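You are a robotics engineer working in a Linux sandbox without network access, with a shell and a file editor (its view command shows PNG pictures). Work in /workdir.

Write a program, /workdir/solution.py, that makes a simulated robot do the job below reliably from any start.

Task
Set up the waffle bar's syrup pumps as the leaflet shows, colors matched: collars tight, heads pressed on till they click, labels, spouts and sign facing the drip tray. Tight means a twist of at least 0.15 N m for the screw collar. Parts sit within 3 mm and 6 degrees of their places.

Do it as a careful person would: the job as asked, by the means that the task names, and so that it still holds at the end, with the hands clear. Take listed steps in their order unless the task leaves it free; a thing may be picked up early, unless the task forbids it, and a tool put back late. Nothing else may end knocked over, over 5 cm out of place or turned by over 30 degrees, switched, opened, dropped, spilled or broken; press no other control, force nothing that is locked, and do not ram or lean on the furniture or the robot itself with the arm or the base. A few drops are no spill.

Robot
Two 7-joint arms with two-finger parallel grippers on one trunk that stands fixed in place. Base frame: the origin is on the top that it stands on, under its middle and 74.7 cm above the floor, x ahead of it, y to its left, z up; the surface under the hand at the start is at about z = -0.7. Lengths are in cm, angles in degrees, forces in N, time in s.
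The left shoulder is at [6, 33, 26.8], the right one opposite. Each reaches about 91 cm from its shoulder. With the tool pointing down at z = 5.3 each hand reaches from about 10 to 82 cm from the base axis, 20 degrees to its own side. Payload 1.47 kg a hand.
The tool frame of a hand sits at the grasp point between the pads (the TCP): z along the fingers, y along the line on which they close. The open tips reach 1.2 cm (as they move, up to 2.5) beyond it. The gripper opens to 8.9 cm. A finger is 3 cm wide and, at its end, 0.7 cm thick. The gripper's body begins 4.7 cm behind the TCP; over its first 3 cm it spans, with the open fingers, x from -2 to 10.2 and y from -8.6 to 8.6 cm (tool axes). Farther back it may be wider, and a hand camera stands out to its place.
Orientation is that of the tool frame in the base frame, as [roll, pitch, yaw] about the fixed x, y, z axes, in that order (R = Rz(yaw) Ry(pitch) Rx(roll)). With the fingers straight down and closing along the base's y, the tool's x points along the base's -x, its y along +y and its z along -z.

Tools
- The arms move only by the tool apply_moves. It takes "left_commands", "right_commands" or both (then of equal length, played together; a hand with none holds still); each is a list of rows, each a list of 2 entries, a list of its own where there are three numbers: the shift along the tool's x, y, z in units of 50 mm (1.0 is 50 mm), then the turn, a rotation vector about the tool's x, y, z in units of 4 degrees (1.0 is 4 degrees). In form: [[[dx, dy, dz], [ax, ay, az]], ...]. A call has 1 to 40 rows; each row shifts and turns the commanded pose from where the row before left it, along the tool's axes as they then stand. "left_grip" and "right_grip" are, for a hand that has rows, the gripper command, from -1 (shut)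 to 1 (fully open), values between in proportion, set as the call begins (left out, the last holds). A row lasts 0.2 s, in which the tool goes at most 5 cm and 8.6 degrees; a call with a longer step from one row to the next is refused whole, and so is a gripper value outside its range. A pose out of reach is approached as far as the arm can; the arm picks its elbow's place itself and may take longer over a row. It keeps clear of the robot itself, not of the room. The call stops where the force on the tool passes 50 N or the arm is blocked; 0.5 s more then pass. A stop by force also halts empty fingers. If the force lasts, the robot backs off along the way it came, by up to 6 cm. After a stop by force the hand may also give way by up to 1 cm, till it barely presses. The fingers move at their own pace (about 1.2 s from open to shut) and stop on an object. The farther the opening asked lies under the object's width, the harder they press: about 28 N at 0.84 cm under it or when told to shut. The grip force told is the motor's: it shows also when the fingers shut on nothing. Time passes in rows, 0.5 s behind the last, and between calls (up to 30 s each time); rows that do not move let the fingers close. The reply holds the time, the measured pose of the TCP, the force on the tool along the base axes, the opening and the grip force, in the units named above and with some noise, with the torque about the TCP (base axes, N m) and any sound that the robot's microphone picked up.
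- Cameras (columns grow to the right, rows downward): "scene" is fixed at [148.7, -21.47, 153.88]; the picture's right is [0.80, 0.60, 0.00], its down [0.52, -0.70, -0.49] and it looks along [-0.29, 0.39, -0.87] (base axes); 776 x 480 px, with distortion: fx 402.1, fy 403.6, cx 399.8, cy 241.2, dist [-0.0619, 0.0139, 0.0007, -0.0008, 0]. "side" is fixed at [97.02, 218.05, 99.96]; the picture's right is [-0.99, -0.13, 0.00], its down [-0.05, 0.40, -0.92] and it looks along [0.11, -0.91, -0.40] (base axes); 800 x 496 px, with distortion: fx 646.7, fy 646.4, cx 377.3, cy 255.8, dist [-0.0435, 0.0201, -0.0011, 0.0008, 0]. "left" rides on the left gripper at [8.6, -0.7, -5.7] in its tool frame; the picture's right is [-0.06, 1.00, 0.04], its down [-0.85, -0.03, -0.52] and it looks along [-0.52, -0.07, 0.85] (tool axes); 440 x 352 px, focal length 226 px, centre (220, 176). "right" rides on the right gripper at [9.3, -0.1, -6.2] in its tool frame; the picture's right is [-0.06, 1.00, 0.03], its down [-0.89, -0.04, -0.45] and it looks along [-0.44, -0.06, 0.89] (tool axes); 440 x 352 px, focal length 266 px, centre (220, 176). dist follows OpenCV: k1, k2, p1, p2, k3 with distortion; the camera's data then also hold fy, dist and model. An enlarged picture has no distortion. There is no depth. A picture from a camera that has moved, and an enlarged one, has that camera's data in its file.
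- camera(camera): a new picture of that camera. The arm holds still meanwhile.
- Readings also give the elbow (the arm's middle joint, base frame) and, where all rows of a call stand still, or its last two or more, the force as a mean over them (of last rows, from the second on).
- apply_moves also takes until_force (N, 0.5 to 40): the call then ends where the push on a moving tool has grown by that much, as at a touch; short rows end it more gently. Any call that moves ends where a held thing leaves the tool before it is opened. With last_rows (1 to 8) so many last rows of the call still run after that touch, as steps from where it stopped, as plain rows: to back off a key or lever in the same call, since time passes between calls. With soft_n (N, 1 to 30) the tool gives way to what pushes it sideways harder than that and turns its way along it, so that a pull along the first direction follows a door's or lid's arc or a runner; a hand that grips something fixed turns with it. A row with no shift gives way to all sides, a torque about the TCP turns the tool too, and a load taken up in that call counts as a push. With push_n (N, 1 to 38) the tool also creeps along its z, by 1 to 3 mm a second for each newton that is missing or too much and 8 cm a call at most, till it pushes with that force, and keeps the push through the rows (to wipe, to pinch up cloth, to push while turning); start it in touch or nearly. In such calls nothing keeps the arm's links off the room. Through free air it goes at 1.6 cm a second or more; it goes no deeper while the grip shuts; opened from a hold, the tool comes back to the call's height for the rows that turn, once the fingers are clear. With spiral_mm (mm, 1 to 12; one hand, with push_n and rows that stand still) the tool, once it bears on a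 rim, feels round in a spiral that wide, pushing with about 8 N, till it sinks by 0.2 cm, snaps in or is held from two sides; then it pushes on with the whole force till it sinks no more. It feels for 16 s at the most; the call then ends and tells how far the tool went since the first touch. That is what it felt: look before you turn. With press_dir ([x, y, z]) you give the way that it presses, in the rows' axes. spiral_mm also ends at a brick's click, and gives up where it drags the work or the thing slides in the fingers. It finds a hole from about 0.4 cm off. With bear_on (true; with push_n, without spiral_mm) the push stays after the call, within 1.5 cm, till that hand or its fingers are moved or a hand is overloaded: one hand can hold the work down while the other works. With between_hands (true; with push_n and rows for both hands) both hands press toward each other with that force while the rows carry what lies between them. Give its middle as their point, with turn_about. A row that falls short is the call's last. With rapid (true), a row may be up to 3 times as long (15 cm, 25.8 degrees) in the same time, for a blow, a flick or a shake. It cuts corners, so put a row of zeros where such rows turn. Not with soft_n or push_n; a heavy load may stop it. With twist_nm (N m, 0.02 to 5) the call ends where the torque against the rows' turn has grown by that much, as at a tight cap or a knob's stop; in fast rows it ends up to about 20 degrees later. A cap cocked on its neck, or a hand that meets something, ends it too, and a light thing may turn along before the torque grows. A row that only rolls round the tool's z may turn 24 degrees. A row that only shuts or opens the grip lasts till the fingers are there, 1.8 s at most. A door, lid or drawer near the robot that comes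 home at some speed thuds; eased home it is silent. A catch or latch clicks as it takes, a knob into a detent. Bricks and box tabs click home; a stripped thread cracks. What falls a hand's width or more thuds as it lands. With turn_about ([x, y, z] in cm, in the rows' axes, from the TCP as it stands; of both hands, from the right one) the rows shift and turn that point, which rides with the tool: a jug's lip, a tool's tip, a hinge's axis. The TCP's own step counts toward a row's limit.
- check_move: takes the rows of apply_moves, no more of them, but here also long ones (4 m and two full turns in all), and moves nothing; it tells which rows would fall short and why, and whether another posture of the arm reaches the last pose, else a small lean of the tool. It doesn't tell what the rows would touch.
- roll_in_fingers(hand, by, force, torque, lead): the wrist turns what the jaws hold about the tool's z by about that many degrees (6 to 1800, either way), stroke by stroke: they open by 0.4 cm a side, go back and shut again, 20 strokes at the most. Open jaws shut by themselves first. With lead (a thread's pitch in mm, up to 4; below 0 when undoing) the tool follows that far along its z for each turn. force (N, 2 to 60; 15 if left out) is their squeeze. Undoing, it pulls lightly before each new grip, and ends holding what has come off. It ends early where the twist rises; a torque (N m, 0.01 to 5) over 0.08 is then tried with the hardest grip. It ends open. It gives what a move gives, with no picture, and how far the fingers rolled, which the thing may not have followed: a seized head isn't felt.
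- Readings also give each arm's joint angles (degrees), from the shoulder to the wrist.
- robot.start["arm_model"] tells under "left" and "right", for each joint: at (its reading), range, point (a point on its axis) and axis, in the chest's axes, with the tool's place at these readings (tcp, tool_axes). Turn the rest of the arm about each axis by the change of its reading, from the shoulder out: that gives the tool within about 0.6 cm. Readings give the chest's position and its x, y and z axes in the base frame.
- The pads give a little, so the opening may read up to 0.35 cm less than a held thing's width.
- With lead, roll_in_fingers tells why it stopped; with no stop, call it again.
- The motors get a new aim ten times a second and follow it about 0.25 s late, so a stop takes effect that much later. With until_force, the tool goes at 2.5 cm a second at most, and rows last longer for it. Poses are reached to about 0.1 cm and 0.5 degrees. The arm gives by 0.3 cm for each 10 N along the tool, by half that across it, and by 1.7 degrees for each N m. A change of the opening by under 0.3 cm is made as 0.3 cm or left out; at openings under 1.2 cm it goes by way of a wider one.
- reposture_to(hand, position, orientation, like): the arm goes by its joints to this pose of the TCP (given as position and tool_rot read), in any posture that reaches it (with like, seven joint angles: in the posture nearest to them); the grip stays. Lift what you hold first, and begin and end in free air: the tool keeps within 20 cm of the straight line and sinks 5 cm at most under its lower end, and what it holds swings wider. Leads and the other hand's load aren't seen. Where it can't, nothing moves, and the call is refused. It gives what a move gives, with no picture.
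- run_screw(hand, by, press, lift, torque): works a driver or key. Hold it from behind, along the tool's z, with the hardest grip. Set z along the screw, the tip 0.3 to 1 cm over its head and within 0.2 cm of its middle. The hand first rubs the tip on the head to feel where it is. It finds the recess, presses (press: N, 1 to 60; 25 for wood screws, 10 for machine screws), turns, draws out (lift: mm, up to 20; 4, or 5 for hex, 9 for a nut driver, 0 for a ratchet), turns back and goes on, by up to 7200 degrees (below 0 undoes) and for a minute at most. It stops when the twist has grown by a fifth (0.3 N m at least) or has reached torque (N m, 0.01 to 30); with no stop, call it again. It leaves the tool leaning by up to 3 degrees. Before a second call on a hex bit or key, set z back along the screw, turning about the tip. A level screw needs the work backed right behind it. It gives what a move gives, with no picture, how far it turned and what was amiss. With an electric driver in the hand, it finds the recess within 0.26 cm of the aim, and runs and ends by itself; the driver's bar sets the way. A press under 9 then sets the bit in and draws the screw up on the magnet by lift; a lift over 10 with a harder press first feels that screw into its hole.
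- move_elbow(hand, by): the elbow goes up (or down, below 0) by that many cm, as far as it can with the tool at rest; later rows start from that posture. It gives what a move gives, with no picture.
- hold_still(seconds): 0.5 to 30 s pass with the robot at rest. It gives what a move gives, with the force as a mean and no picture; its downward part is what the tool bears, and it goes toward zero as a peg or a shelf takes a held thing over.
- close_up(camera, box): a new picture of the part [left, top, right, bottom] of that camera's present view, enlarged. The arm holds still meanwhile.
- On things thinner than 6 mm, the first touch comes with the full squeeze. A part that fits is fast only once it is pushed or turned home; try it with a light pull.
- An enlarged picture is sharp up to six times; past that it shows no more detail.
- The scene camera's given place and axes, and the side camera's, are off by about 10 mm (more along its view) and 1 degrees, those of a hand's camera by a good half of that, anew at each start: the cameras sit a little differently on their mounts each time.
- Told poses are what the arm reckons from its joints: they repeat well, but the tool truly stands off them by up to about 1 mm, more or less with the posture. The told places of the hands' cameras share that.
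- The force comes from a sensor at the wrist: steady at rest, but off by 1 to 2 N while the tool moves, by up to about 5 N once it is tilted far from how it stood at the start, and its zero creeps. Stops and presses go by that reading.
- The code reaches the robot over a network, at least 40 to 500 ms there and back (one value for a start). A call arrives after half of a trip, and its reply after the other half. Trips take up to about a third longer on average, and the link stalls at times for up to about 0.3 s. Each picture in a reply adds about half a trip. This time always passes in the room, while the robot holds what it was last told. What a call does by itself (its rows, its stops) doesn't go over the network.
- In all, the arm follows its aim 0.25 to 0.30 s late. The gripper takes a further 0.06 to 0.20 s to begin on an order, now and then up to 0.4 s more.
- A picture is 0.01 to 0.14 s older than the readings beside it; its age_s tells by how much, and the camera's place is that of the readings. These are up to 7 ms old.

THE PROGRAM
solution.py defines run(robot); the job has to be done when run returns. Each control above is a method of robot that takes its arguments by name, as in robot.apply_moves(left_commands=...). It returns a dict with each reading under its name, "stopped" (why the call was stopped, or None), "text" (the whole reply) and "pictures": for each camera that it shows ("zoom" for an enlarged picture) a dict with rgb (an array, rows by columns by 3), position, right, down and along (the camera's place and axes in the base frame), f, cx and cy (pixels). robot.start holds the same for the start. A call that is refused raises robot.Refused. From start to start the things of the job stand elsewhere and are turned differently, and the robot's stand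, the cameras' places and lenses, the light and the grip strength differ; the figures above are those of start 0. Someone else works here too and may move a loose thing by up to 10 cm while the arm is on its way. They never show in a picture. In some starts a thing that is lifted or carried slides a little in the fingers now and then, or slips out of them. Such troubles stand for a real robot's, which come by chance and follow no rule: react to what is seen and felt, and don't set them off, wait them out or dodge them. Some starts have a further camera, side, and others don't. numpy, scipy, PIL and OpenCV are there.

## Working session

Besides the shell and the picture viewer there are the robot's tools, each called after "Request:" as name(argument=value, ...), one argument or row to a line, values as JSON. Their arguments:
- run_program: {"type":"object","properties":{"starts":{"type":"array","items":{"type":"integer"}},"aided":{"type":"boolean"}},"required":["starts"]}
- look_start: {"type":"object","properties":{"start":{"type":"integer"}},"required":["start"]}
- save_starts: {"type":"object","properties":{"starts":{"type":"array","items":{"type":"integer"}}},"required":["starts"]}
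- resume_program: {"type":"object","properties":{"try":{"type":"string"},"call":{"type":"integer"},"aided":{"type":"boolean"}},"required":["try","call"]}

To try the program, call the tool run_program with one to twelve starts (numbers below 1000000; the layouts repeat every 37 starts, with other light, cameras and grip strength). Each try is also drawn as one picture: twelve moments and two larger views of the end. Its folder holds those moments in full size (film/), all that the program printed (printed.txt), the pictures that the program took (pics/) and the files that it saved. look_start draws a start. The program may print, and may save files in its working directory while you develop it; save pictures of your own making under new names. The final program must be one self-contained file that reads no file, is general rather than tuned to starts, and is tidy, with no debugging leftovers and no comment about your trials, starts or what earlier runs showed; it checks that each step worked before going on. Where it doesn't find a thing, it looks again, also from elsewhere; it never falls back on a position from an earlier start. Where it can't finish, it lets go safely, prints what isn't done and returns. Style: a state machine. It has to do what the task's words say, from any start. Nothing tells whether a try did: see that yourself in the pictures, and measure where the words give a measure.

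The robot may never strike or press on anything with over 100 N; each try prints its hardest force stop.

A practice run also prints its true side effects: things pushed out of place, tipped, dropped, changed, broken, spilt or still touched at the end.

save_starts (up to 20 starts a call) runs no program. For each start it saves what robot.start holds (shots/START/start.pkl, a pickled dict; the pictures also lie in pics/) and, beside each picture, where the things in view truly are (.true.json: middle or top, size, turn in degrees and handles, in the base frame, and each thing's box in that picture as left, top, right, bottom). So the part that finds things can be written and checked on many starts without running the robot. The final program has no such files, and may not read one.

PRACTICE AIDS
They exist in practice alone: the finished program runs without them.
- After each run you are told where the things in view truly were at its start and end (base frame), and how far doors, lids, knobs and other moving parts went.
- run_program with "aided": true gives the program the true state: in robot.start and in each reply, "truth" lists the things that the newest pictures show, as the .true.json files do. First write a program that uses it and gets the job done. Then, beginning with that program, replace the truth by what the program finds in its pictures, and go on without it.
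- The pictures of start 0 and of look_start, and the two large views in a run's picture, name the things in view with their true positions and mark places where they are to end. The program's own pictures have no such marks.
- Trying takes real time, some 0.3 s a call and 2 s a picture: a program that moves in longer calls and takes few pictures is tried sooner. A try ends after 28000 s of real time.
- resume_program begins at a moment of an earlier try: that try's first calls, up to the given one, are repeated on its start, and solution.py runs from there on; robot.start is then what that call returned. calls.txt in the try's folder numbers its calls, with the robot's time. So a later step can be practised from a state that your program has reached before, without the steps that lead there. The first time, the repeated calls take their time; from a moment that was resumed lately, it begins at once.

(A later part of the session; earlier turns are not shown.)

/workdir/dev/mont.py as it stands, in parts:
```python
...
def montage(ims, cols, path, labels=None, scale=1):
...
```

View /workdir/tmp/m0.png

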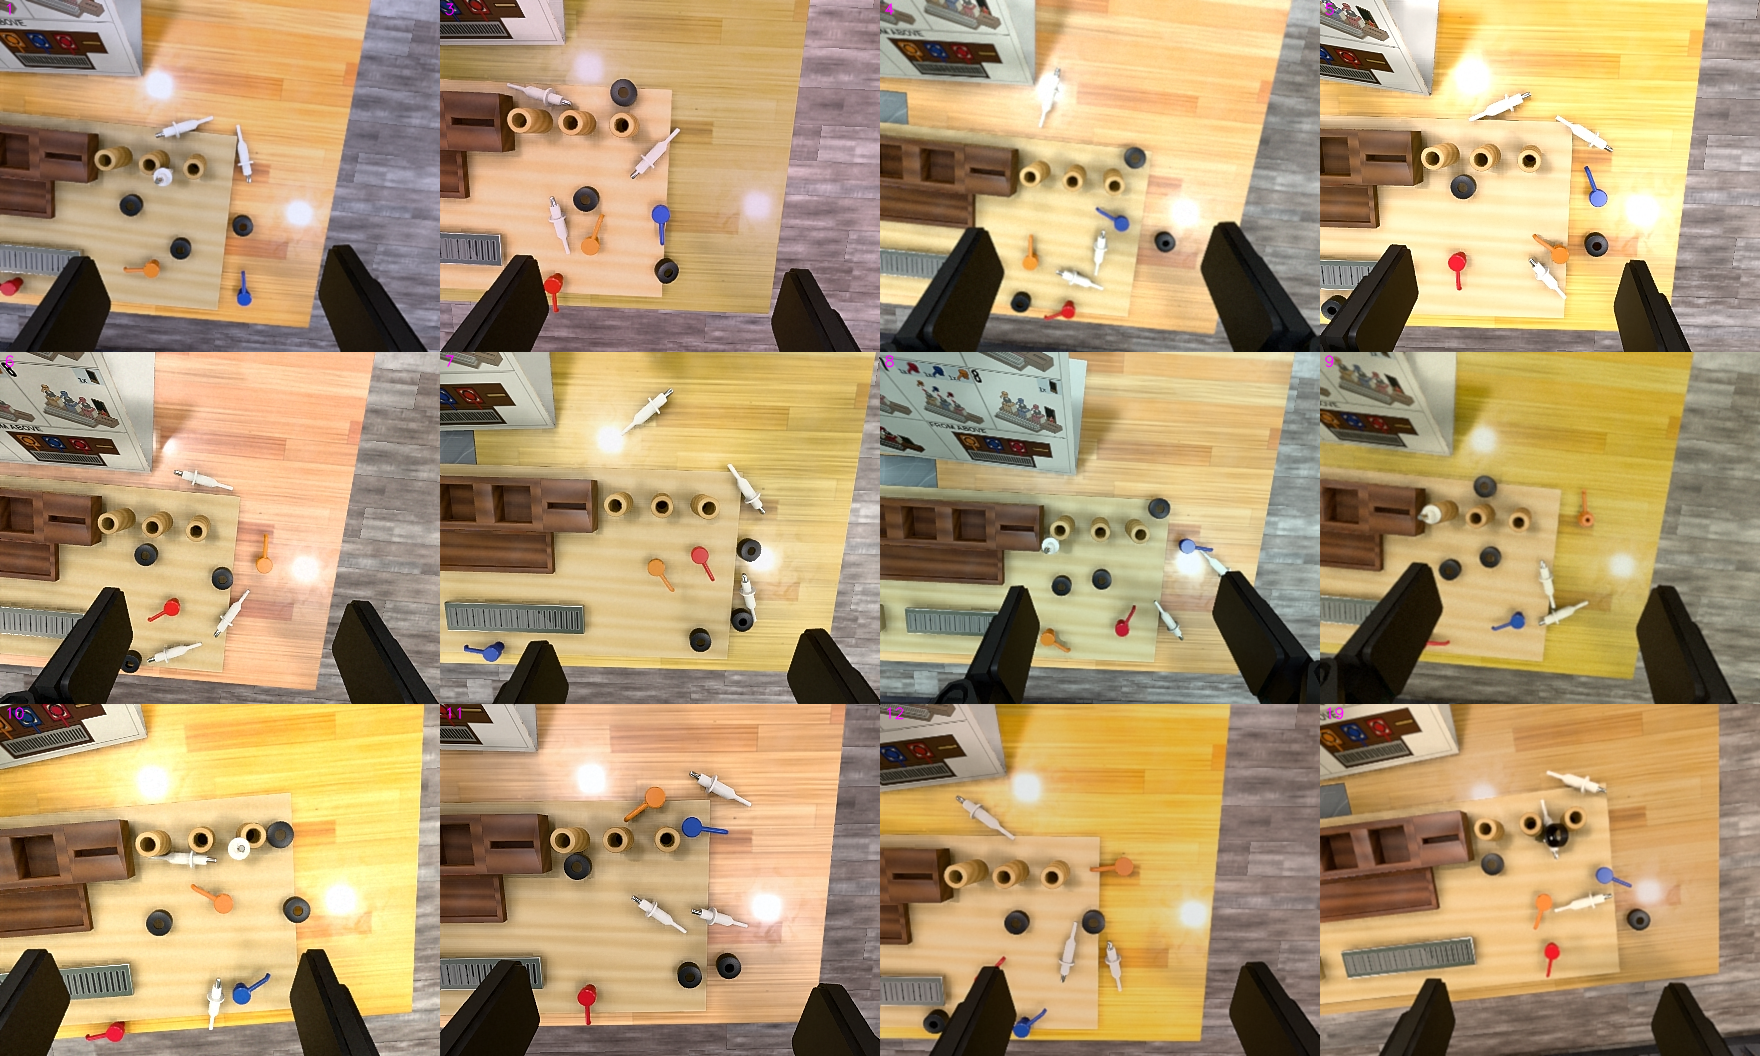

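View /workdir/tmp/m1.png

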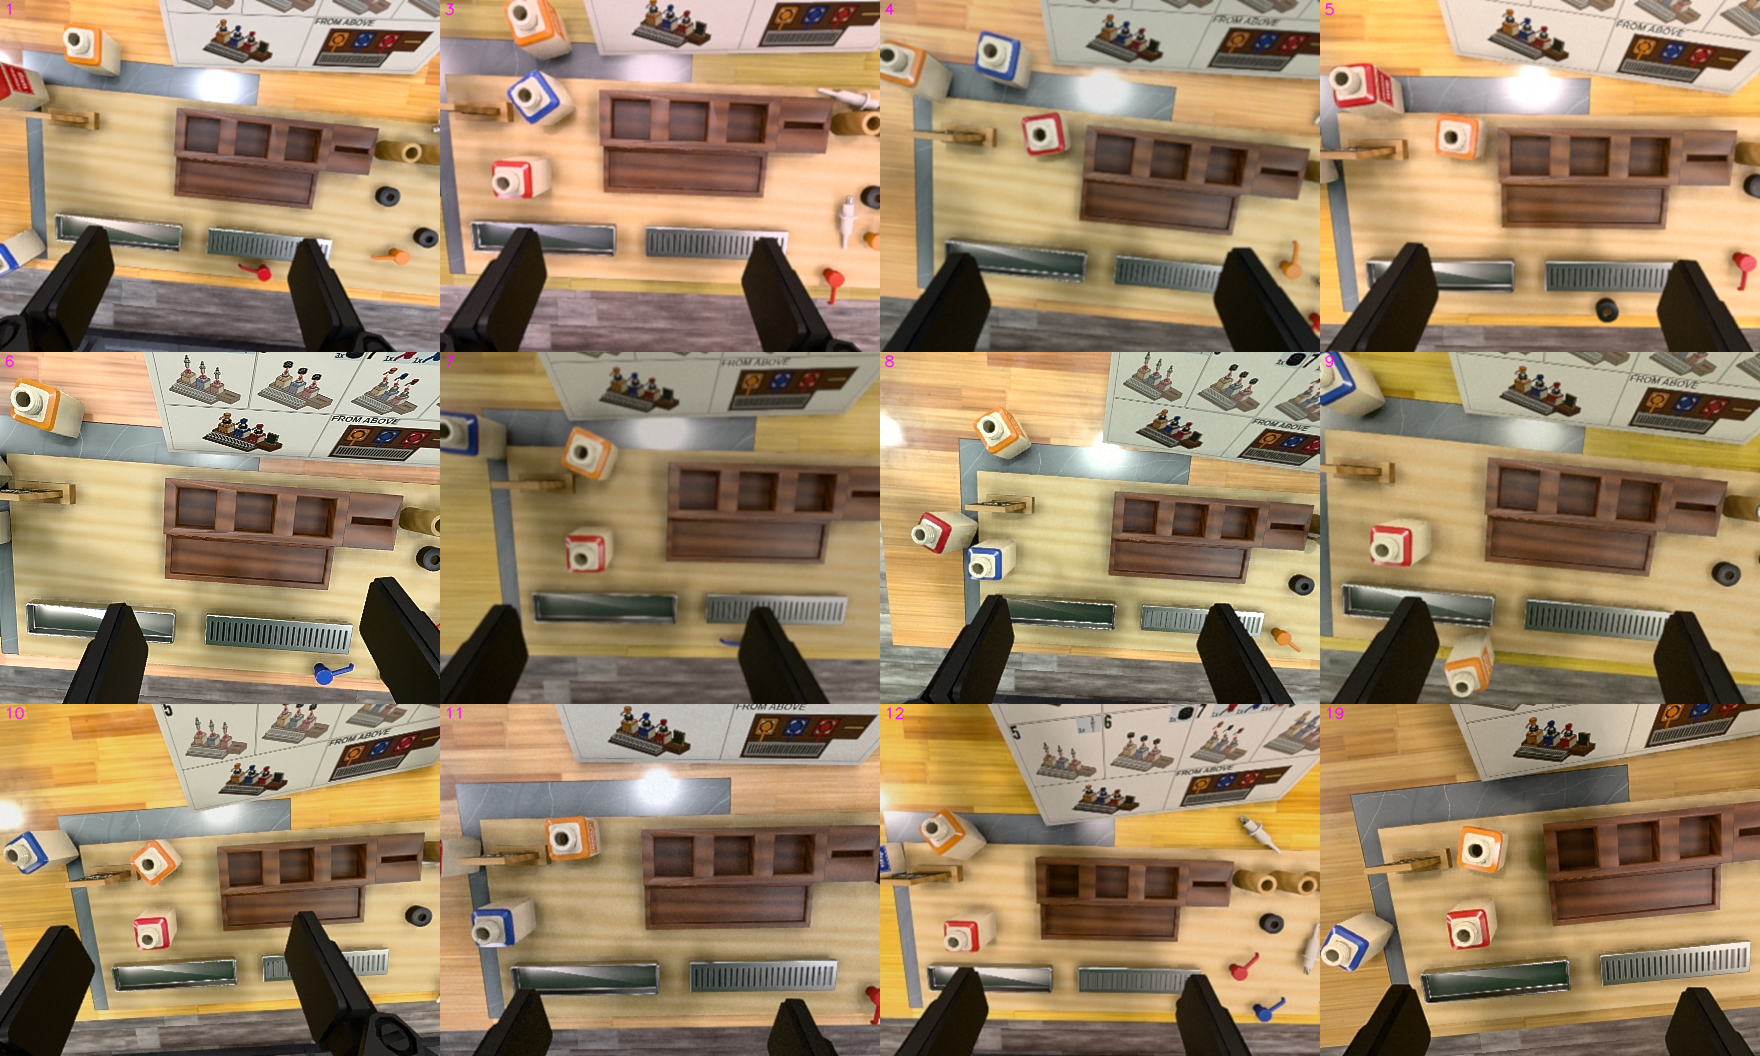

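View /workdir/tmp/m2.png

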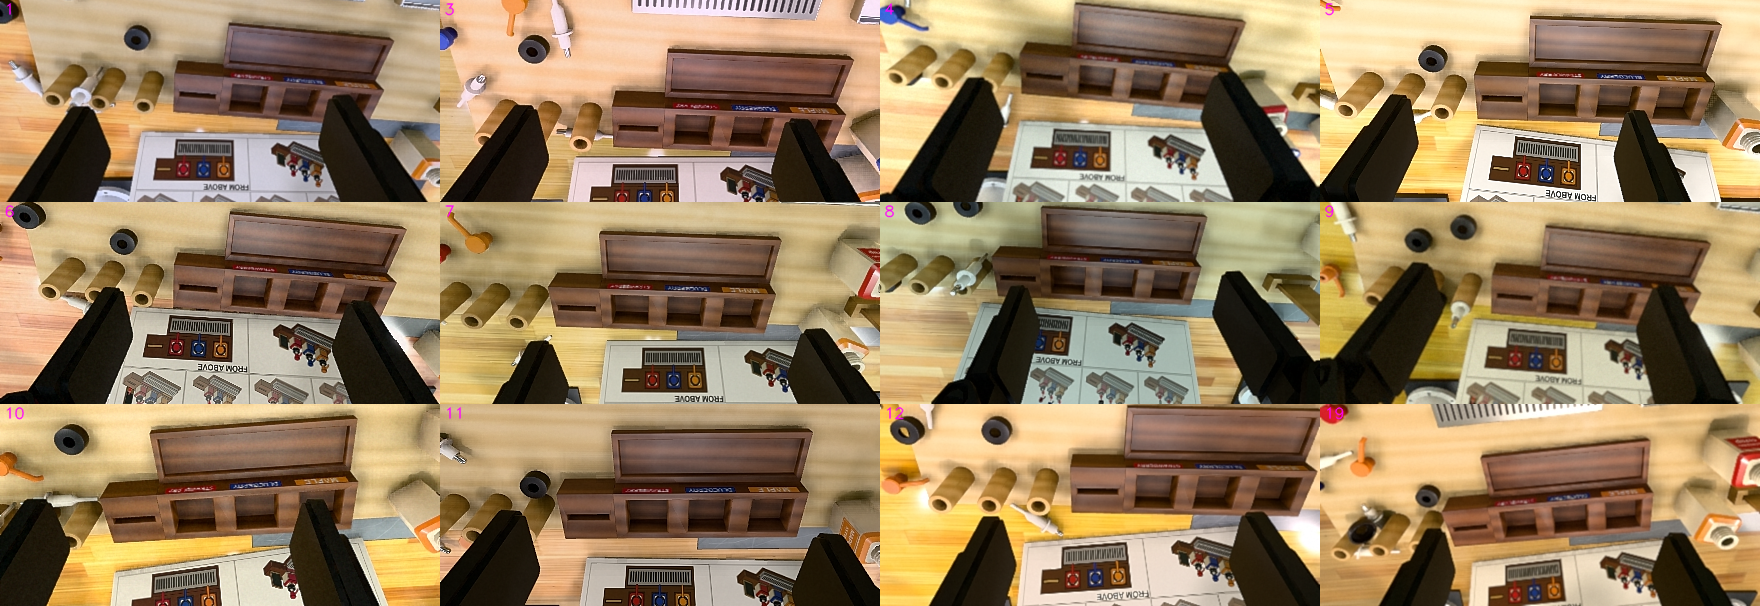

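```bash
cd /workdir && ls -R src dev && cat src/p1_base.py src/p3_arm.py dev/tmp_survey.py
```

```text
dev:
ba0.py
exp.py
lib0.py
mont.py
ortho.py
tmp_survey.py
truth.py

src:
p1_base.py
p3_arm.py
"""Set up the waffle bar's syrup pumps.

Lengths are in cm, angles in degrees, forces in N; a pose is a 4 x 4 matrix in the base frame.
"""
import itertools

import cv2
import numpy as np
from scipy.spatial import ConvexHull
from scipy.spatial.transform import Rotation

X, Y, Z = np.eye(3)


class Trouble(Exception):
    """A step did not work out."""


# ------------------------------------------------------------------ poses

def unit(v):
    return v / np.maximum(np.linalg.norm(v, axis=-1, keepdims=True), 1e-9)


def shift(x=0.0, y=0.0, z=0.0):
    T = np.eye(4)
    T[:3, 3] = x, y, z
    return T


def turn(vector):
    """The pose turned by a rotation vector in degrees."""
    T = np.eye(4)
    T[:3, :3] = cv2.Rodrigues(np.radians(np.asarray(vector, float)))[0]
    return T


def frame(origin, x, z):
    """The pose with this origin and z axis whose x axis lies nearest to x."""
    T = shift(*origin)
    z = unit(np.asarray(z, float))
    y = unit(np.cross(z, x))
    T[:3, :3] = np.column_stack([np.cross(y, z), y, z])
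    return T


def placed(T, origin):
    """T's orientation at another origin."""
    T = T.copy()
    T[:3, 3] = origin
    return T


def inverse(T):
    return placed(placed(T, 0).T, -T[:3, 3] @ T[:3, :3])


def carry(T, points):
    return points @ T[:3, :3].T + T[:3, 3]


def turn_between(A, B):
    """The rotation vector from A to B in A's axes."""
    return Rotation.from_matrix(A[:3, :3].T @ B[:3, :3]).as_rotvec(degrees=True)


def gap(A, B):
    """Distance and angle between two poses."""
    return np.linalg.norm(A[:3, 3] - B[:3, 3]), np.linalg.norm(turn_between(A, B))


def angle(a, b):
    return np.degrees(np.arccos(np.clip(np.sum(unit(a) * unit(b), axis=-1), -1, 1)))


def blend(A, B, share):
    return placed(A @ turn(turn_between(A, B) * share), A[:3, 3] + (B[:3, 3] - A[:3, 3]) * share)


DOWN = frame((0, 0, 0), -X, -Z)


# ------------------------------------------------------------------ arms

class Chain:
    """An arm's kinematics, for many postures at once."""

    def __init__(self, model, chest, chest_axes):
        axes = np.array(chest_axes)
        self.zero = np.array(model["at"])
        self.limits = np.array(model["range"])
        self.points = np.array(chest) + np.array(model["point"]) @ axes
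        self.axes = unit(np.array(model["axis"]) @ axes)
        tool = np.array(model["tool_axes"]) @ axes
        self.tool = frame(np.array(chest) + np.array(model["tcp"]) @ axes, tool[0], tool[2])

    def forward(self, joints):
        """Tool poses, and a point on each joint's axis with its direction."""
        R, p = np.tile(np.eye(3), (len(joints), 1, 1)), np.zeros((len(joints), 3))
        points, axes = [], []
        for k in range(7):
            points.append(R @ self.points[k] + p)
            axes.append(R @ self.axes[k])
            R = R @ Rotation.from_rotvec(np.outer(joints[:, k] - self.zero[k], self.axes[k]), degrees=True).as_matrix()
            p = points[-1] - R @ self.points[k]
        T = np.tile(np.eye(4), (len(joints), 1, 1))
        T[:, :3, :3], T[:, :3, 3] = R, p
        return T @ self.tool, np.stack(points, 1), np.stack(axes, 1)

    def solve(self, goals):
        """Elbow-up postures for these tool poses, which of them get there, and their joints' places."""
        goals = np.array(goals)
        out = goals[:, :3, 3] - 24.7 * goals[:, :3, 2] - self.points[0]
        rest = np.tile([0.0, 5, 0, 100, 0, 80, 0], (len(goals), 1))
        rest[:, 0] = np.degrees(np.arctan2(out[:, 1], out[:, 0])) * self.axes[0, 2]
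        joints = rest.copy()
        T, _, axes = self.forward(joints)
        seen = np.einsum("nji,nj->ni", T[:, :3, :3], goals[:, :3, 0])
        joints[:, 6] = np.degrees(np.arctan2(seen[:, 1], seen[:, 0])) * np.sum(axes[:, 6] * T[:, :3, 2], 1)
        for step in range(30):
            T, points, axes = self.forward(joints)
            twist = Rotation.from_matrix(goals[:, :3, :3] @ T[:, :3, :3].transpose(0, 2, 1)).as_rotvec()
            miss = np.hstack([goals[:, :3, 3] - T[:, :3, 3], 25 * twist])
            J = np.concatenate([np.cross(axes, T[:, None, :3, 3] - points), 25 * axes], 2)
            pull = np.radians(rest - joints) * np.array([0.2, 0, 0.2, 0, 0.1, 0, 0]) * (step < 20)
            wanted = miss - np.einsum("nkd,nk->nd", J, pull)
            move = pull + (J @ np.linalg.solve(J.transpose(0, 2, 1) @ J + 4 * np.eye(6), wanted[..., None]))[..., 0]
            joints += np.degrees(move / np.maximum(1, np.abs(move).max(1, keepdims=True) / 0.35))
            joints[:, :6] = np.clip(joints[:, :6], self.limits[:6, 0] + 6, self.limits[:6, 1] - 6)
            joints[:, 3] = np.maximum(joints[:, 3], 36)
        joints[:, 6] = (joints[:, 6] + 180) % 360 - 180
        return joints, np.linalg.norm(miss, axis=1) < 0.15, points

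import pickle
LOG = []
class Arm:
    def __init__(self, robot, side, shared):
        self.robot, self.side, self.shared = robot, side, shared
        st = robot.start
        self.chain = Chain(st['arm_model'][side], st['chest position'], st['chest axes'])
        p = st['pictures'][side]
        self.mount = inverse(self.pose) @ frame(p['position'], p['right'], p['along'])
    def reading(self, k): return self.shared['r'][f'{self.side}_{k}']
    @property
    def pose(self):
        T = shift(*self.reading('position')); T[:3,:3] = Rotation.from_euler('xyz', self.reading('tool_rot'), degrees=True).as_matrix(); return T
    def rows(self, poses):
        out = []
        for A, B in zip(poses, poses[1:]):
            out.append([list((inverse(A) @ B)[:3, 3] / 5), list(turn_between(A, B) / 4)])
        return out
    def go(self, B):
        A = self.pose
        d = Rotation.from_matrix(B[:3,:3] @ A[:3,:3].T).as_quat()
        yaw = (np.degrees(2 * np.arctan2(d[2], d[3])) + 180) % 360 - 180
        for spin in (yaw, yaw - 360 * np.sign(yaw)):
            rest = placed(turn(-spin * Z) @ B, B[:3, 3])
            n = int(max(gap(A, rest)[0] / 4, (abs(spin) + gap(A, rest)[1]) / 8, 1)) + 1
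            def path(n): return [placed(turn(spin * s * Z) @ blend(A, rest, s), blend(A, rest, s)[:3, 3]) for s in np.linspace(0, 1, n + 1)]
            c = self.robot.check_move(**{f'{self.side}_commands': self.rows(path(min(n, 20)))})
            if 'every row is in reach' in c:
                rows = self.rows(path(n)) + [[[0,0,0],[0,0,0]]] * 2
                for i in range(0, len(rows), 40):
                    self.shared['r'] = self.robot.apply_moves(**{f'{self.side}_commands': rows[i:i + 40]})
                break
            print('  no', round(spin), c['text'][:150])
        else:
            q, ok, _ = self.chain.solve([B])
            print('  reposture', ok)
            try:
                self.shared['r'] = self.robot.reposture_to(hand=self.side, position=list(B[:3, 3]), orientation=list(Rotation.from_matrix(B[:3, :3]).as_euler('xyz', degrees=True)), like=list(np.clip(q[0], -170, 170)))
            except self.robot.Refused as e: print('refused', e)
        if gap(self.pose, B)[0] > 0.3: print('  short', gap(self.pose, B))
    def view(self, eye, yaw, lean=0, side=0):
        # camera at eye, looking down, leaning toward its fingers by lean
        C = shift(*eye) @ turn(yaw * Z) @ turn(side * X) @ turn(-lean * Y) @ frame((0,0,0), Y, -Z)
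        B = C @ inverse(self.mount)
        q, ok, _ = self.chain.solve([B])
        self.go(B)
        if VERB: print(self.side, eye, yaw, ok, q.round(0), self.reading('joint angles'))
    def shot(self, tag, box=(0, 0, 440, 352)):
        r = self.robot.close_up(camera=self.side, box=list(box))
        LOG.append(dict(tag=tag, side=self.side, pic=r['pictures']['zoom'], read={k: v for k, v in self.shared['r'].items() if k not in ('pictures', 'text', 'truth')}, truth=r.get('truth')))
    def grip(self, w):
        self.shared['r'] = self.robot.apply_moves(**{f'{self.side}_commands': [[[0,0,0],[0,0,0]]], f'{self.side}_grip': float(np.clip(w / 4.45 - 1, -1, 1))})
VERB = False
def run(robot):
    sh = {'r': robot.start}
    L, R = Arm(robot, 'left', sh), Arm(robot, 'right', sh)
    for a in (L, R): a.go(placed(a.pose, [40, a.pose[1, 3], 32]))
    L.go(placed(DOWN, [38, 50, 32]))
    for a, s in ((R, -1), (L, 1)):
        for eye, yaw, lean, side in [((38, s*36, 42), 0, 10, 0), ((38, s*10, 42), 0, 10, 0), ((40, s*-2, 30), 0, 20, 0)]:
            a.view(eye, yaw, lean, side); a.shot('s')
        a.view((42, s*20, 36), 0, 35); a.view((40, s*10, 28), -s*0, 30)
        a.view((48, s*22, 32), -s*90, 30); a.shot('s')
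        for w in (8.9, 5):
            a.grip(w); a.shot('f')
        a.grip(8.9)
        for eye, yaw, lean, side in [((68, s*8, 34), 180, 25, 0), ((60, s*12, 42), 180, 5, 0), ((60, s*40, 42), 180, 5, 0)]:
            a.view(eye, yaw, lean, side); a.shot('s')
        for eye in [(40, s*26, 34), (60, s*26, 34), (60, s*46, 34), (40, s*46, 34)] if s > 0 else [(38, s*28, 36), (56, s*36, 36)]:
            a.view(eye, 180); a.shot('z', (110, 88, 330, 264))
        a.go(placed(a.pose, [38, s*52, 32]))
    pickle.dump(dict(log=LOG, start={k: v for k, v in robot.start.items()}), open('log.pkl', 'wb'))
    import os
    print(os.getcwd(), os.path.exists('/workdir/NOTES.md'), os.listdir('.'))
```

View /workdir/start0/pics/000_scene.png

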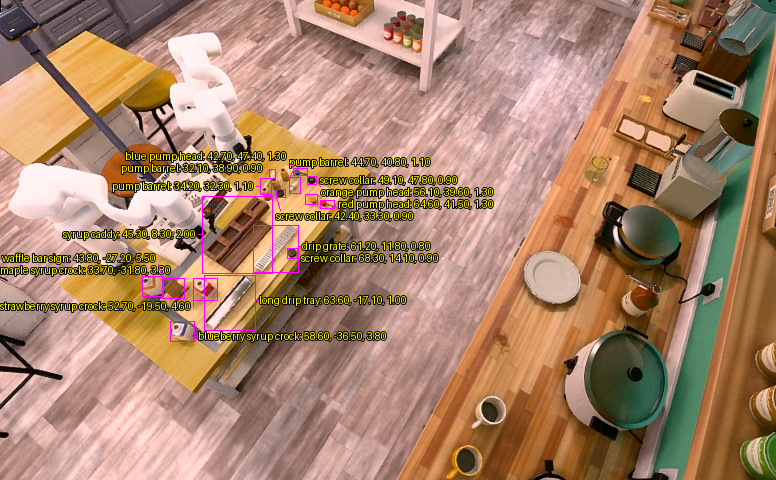

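```bash
cd /workdir && cat dev/truth.py dev/mont.py && ls runs tmp | head -120 && python -c "
import pickle
from dev.mont import montage
d=pickle.load(open('runs/010_start1/log.pkl','rb'))
montage([e['pic']['rgb'] for e in d['log'][:12]],4,'tmp/m1.png',[str(i) for i in range(12)],1)
montage([e['pic']['rgb'] for e in d['log'][12:]],4,'tmp/m2.png',[str(i) for i in range(12,24)],1)
print(d['log'][0]['truth'])
print(d['start'].keys())
"
```

```text
import json,glob,pickle,numpy as np
def things(s):
    T={}
    for f in glob.glob(f'/workdir/shots/{s}/pics/*.true.json'):
        for t in json.load(open(f))['things']:
            T[(t['name'],tuple(t['centre']))]=t
    return [T[k] for k in sorted(T)]
def start(s): return pickle.load(open(f'/workdir/shots/{s}/start.pkl','rb'))
import cv2, numpy as np
def montage(ims, cols, path, labels=None, scale=1):
    h=max(i.shape[0] for i in ims); w=max(i.shape[1] for i in ims)
    out=[]
    for k,i in enumerate(ims):
        o=np.zeros((h,w,3),np.uint8); o[:i.shape[0],:i.shape[1]]=i if i.ndim==3 else i[...,None]
        if scale!=1: o=cv2.resize(o,None,fx=scale,fy=scale,interpolation=cv2.INTER_AREA if scale<1 else cv2.INTER_CUBIC)
        cv2.putText(o,str(k if labels is None else labels[k]),(4,14),cv2.FONT_HERSHEY_SIMPLEX,0.5,(255,0,255),1,cv2.LINE_AA)
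        out.append(o)
    while len(out)%cols: out.append(out[0]*0)
    cv2.imwrite(path,np.vstack([np.hstack(out[i:i+cols]) for i in range(0,len(out),cols)])[...,::-1])
runs:
003_start0
004_start0
005_start0
007_start0
008_start0
009_start2
010_start1
010_start10
010_start11
010_start12
010_start19
010_start3
010_start4
010_start5
010_start6
010_start7
010_start8
010_start9

tmp:
cal0.npy
m.png
m0.png
m1.png
m2.png
[{'name': 'maple syrup crock', 'centre': [25.6, -30.8, 3.6], 'size': [5.4, 5.4, 9.0], 'yaw': -7.0, 'tilt': 0, 'foot_top_z': [-0.9, 8.1]}, {'name': 'blueberry syrup crock', 'centre': [60.3, -49.7, 3.6], 'size': [5.4, 5.4, 9.0], 'yaw': 115.0, 'tilt': 0, 'foot_top_z': [-0.9, 8.1]}, {'name': 'strawberry syrup crock', 'centre': [30.9, -44.5, 4.1], 'size': [5.4, 5.4, 9.0], 'yaw': -162.0, 'tilt': 10, 'foot_top_z': [-1.0, 9.2]}, {'name': 'pump barrel', 'centre': [36.7, 30.3, 0.7], 'size': [2.7, 2.7, 10.2], 'yaw': 21.0, 'tilt': 74, 'foot_top_z': [-2.1, 3.6]}, {'name': 'pump barrel', 'centre': [44.2, 27.6, 5.0], 'size': [2.7, 2.7, 10.2], 'yaw': -23.0, 'tilt': 0, 'foot_top_z': [-0.1, 10.1]}, {'name': 'pump barrel', 'centre': [41.4, 40.2, 0.2], 'size': [2.7, 2.7, 10.2], 'yaw': 97.0, 'tilt': 81, 'foot_top_z': [-2.4, 2.7]}, {'name': 'long drip tray', 'centre': [57.1, -30.2, 0.8], 'size': [24.0, 5.4, 1.8], 'yaw': 84.0, 'tilt': 0, 'foot_top_z': [-0.1, 1.7]}, {'name': 'drip grate', 'centre': [60.1, -1.4, 0.6], 'size': [24.0, 5.4, 1.4], 'yaw': 84.0, 'tilt': 0, 'foot_top_z': [-0.1, 1.3]}, {'name': 'waffle bar sign', 'centre': [35.8, -36.5, 5.3], 'size': [5.6, 0.8, 10.0], 'yaw': -96.0, 'tilt': 0, 'foot_top_z': [0.3, 10.3]}, {'name': 'screw collar', 'centre': [50.3, 20.5, 0.7], 'size': [3.8, 3.8, 1.6], 'yaw': 58.0, 'tilt': 0, 'foot_top_z': [-0.1, 1.5]}, {'name': 'screw collar', 'centre':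 [58.6, 28.9, 0.7], 'size': [3.8, 3.8, 1.6], 'yaw': 89.0, 'tilt': 0, 'foot_top_z': [-0.1, 1.5]}, {'name': 'screw collar', 'centre': [54.6, 40.2, -0.1], 'size': [3.8, 3.8, 1.6], 'yaw': -178.0, 'tilt': 0, 'foot_top_z': [-0.9, 0.7]}, {'name': 'orange pump head', 'centre': [62.1, 21.7, 1.1], 'size': [2.8, 6.8, 2.5], 'yaw': 2.0, 'tilt': 0, 'foot_top_z': [-0.1, 2.4]}, {'name': 'blue pump head', 'centre': [66.6, 40.5, 0.3], 'size': [2.8, 6.8, 2.5], 'yaw': -88.0, 'tilt': 0, 'foot_top_z': [-0.9, 1.6]}, {'name': 'red pump head', 'centre': [64.9, -4.2, 1.1], 'size': [2.8, 6.8, 2.5], 'yaw': -17.0, 'tilt': 0, 'foot_top_z': [-0.1, 2.4]}]
dict_keys(['stopped', 'text', 't', 'left_position', 'left_tool_rot', 'left_force', 'left_moment', 'left_gripper_width', 'left_gripper_force', 'left_joint angles', 'left_elbow', 'right_position', 'right_tool_rot', 'right_force', 'right_moment', 'right_gripper_width', 'right_gripper_force', 'right_joint angles', 'right_elbow', 'chest position', 'chest axes', 'truth', 'pictures', 'arm_model'])
```

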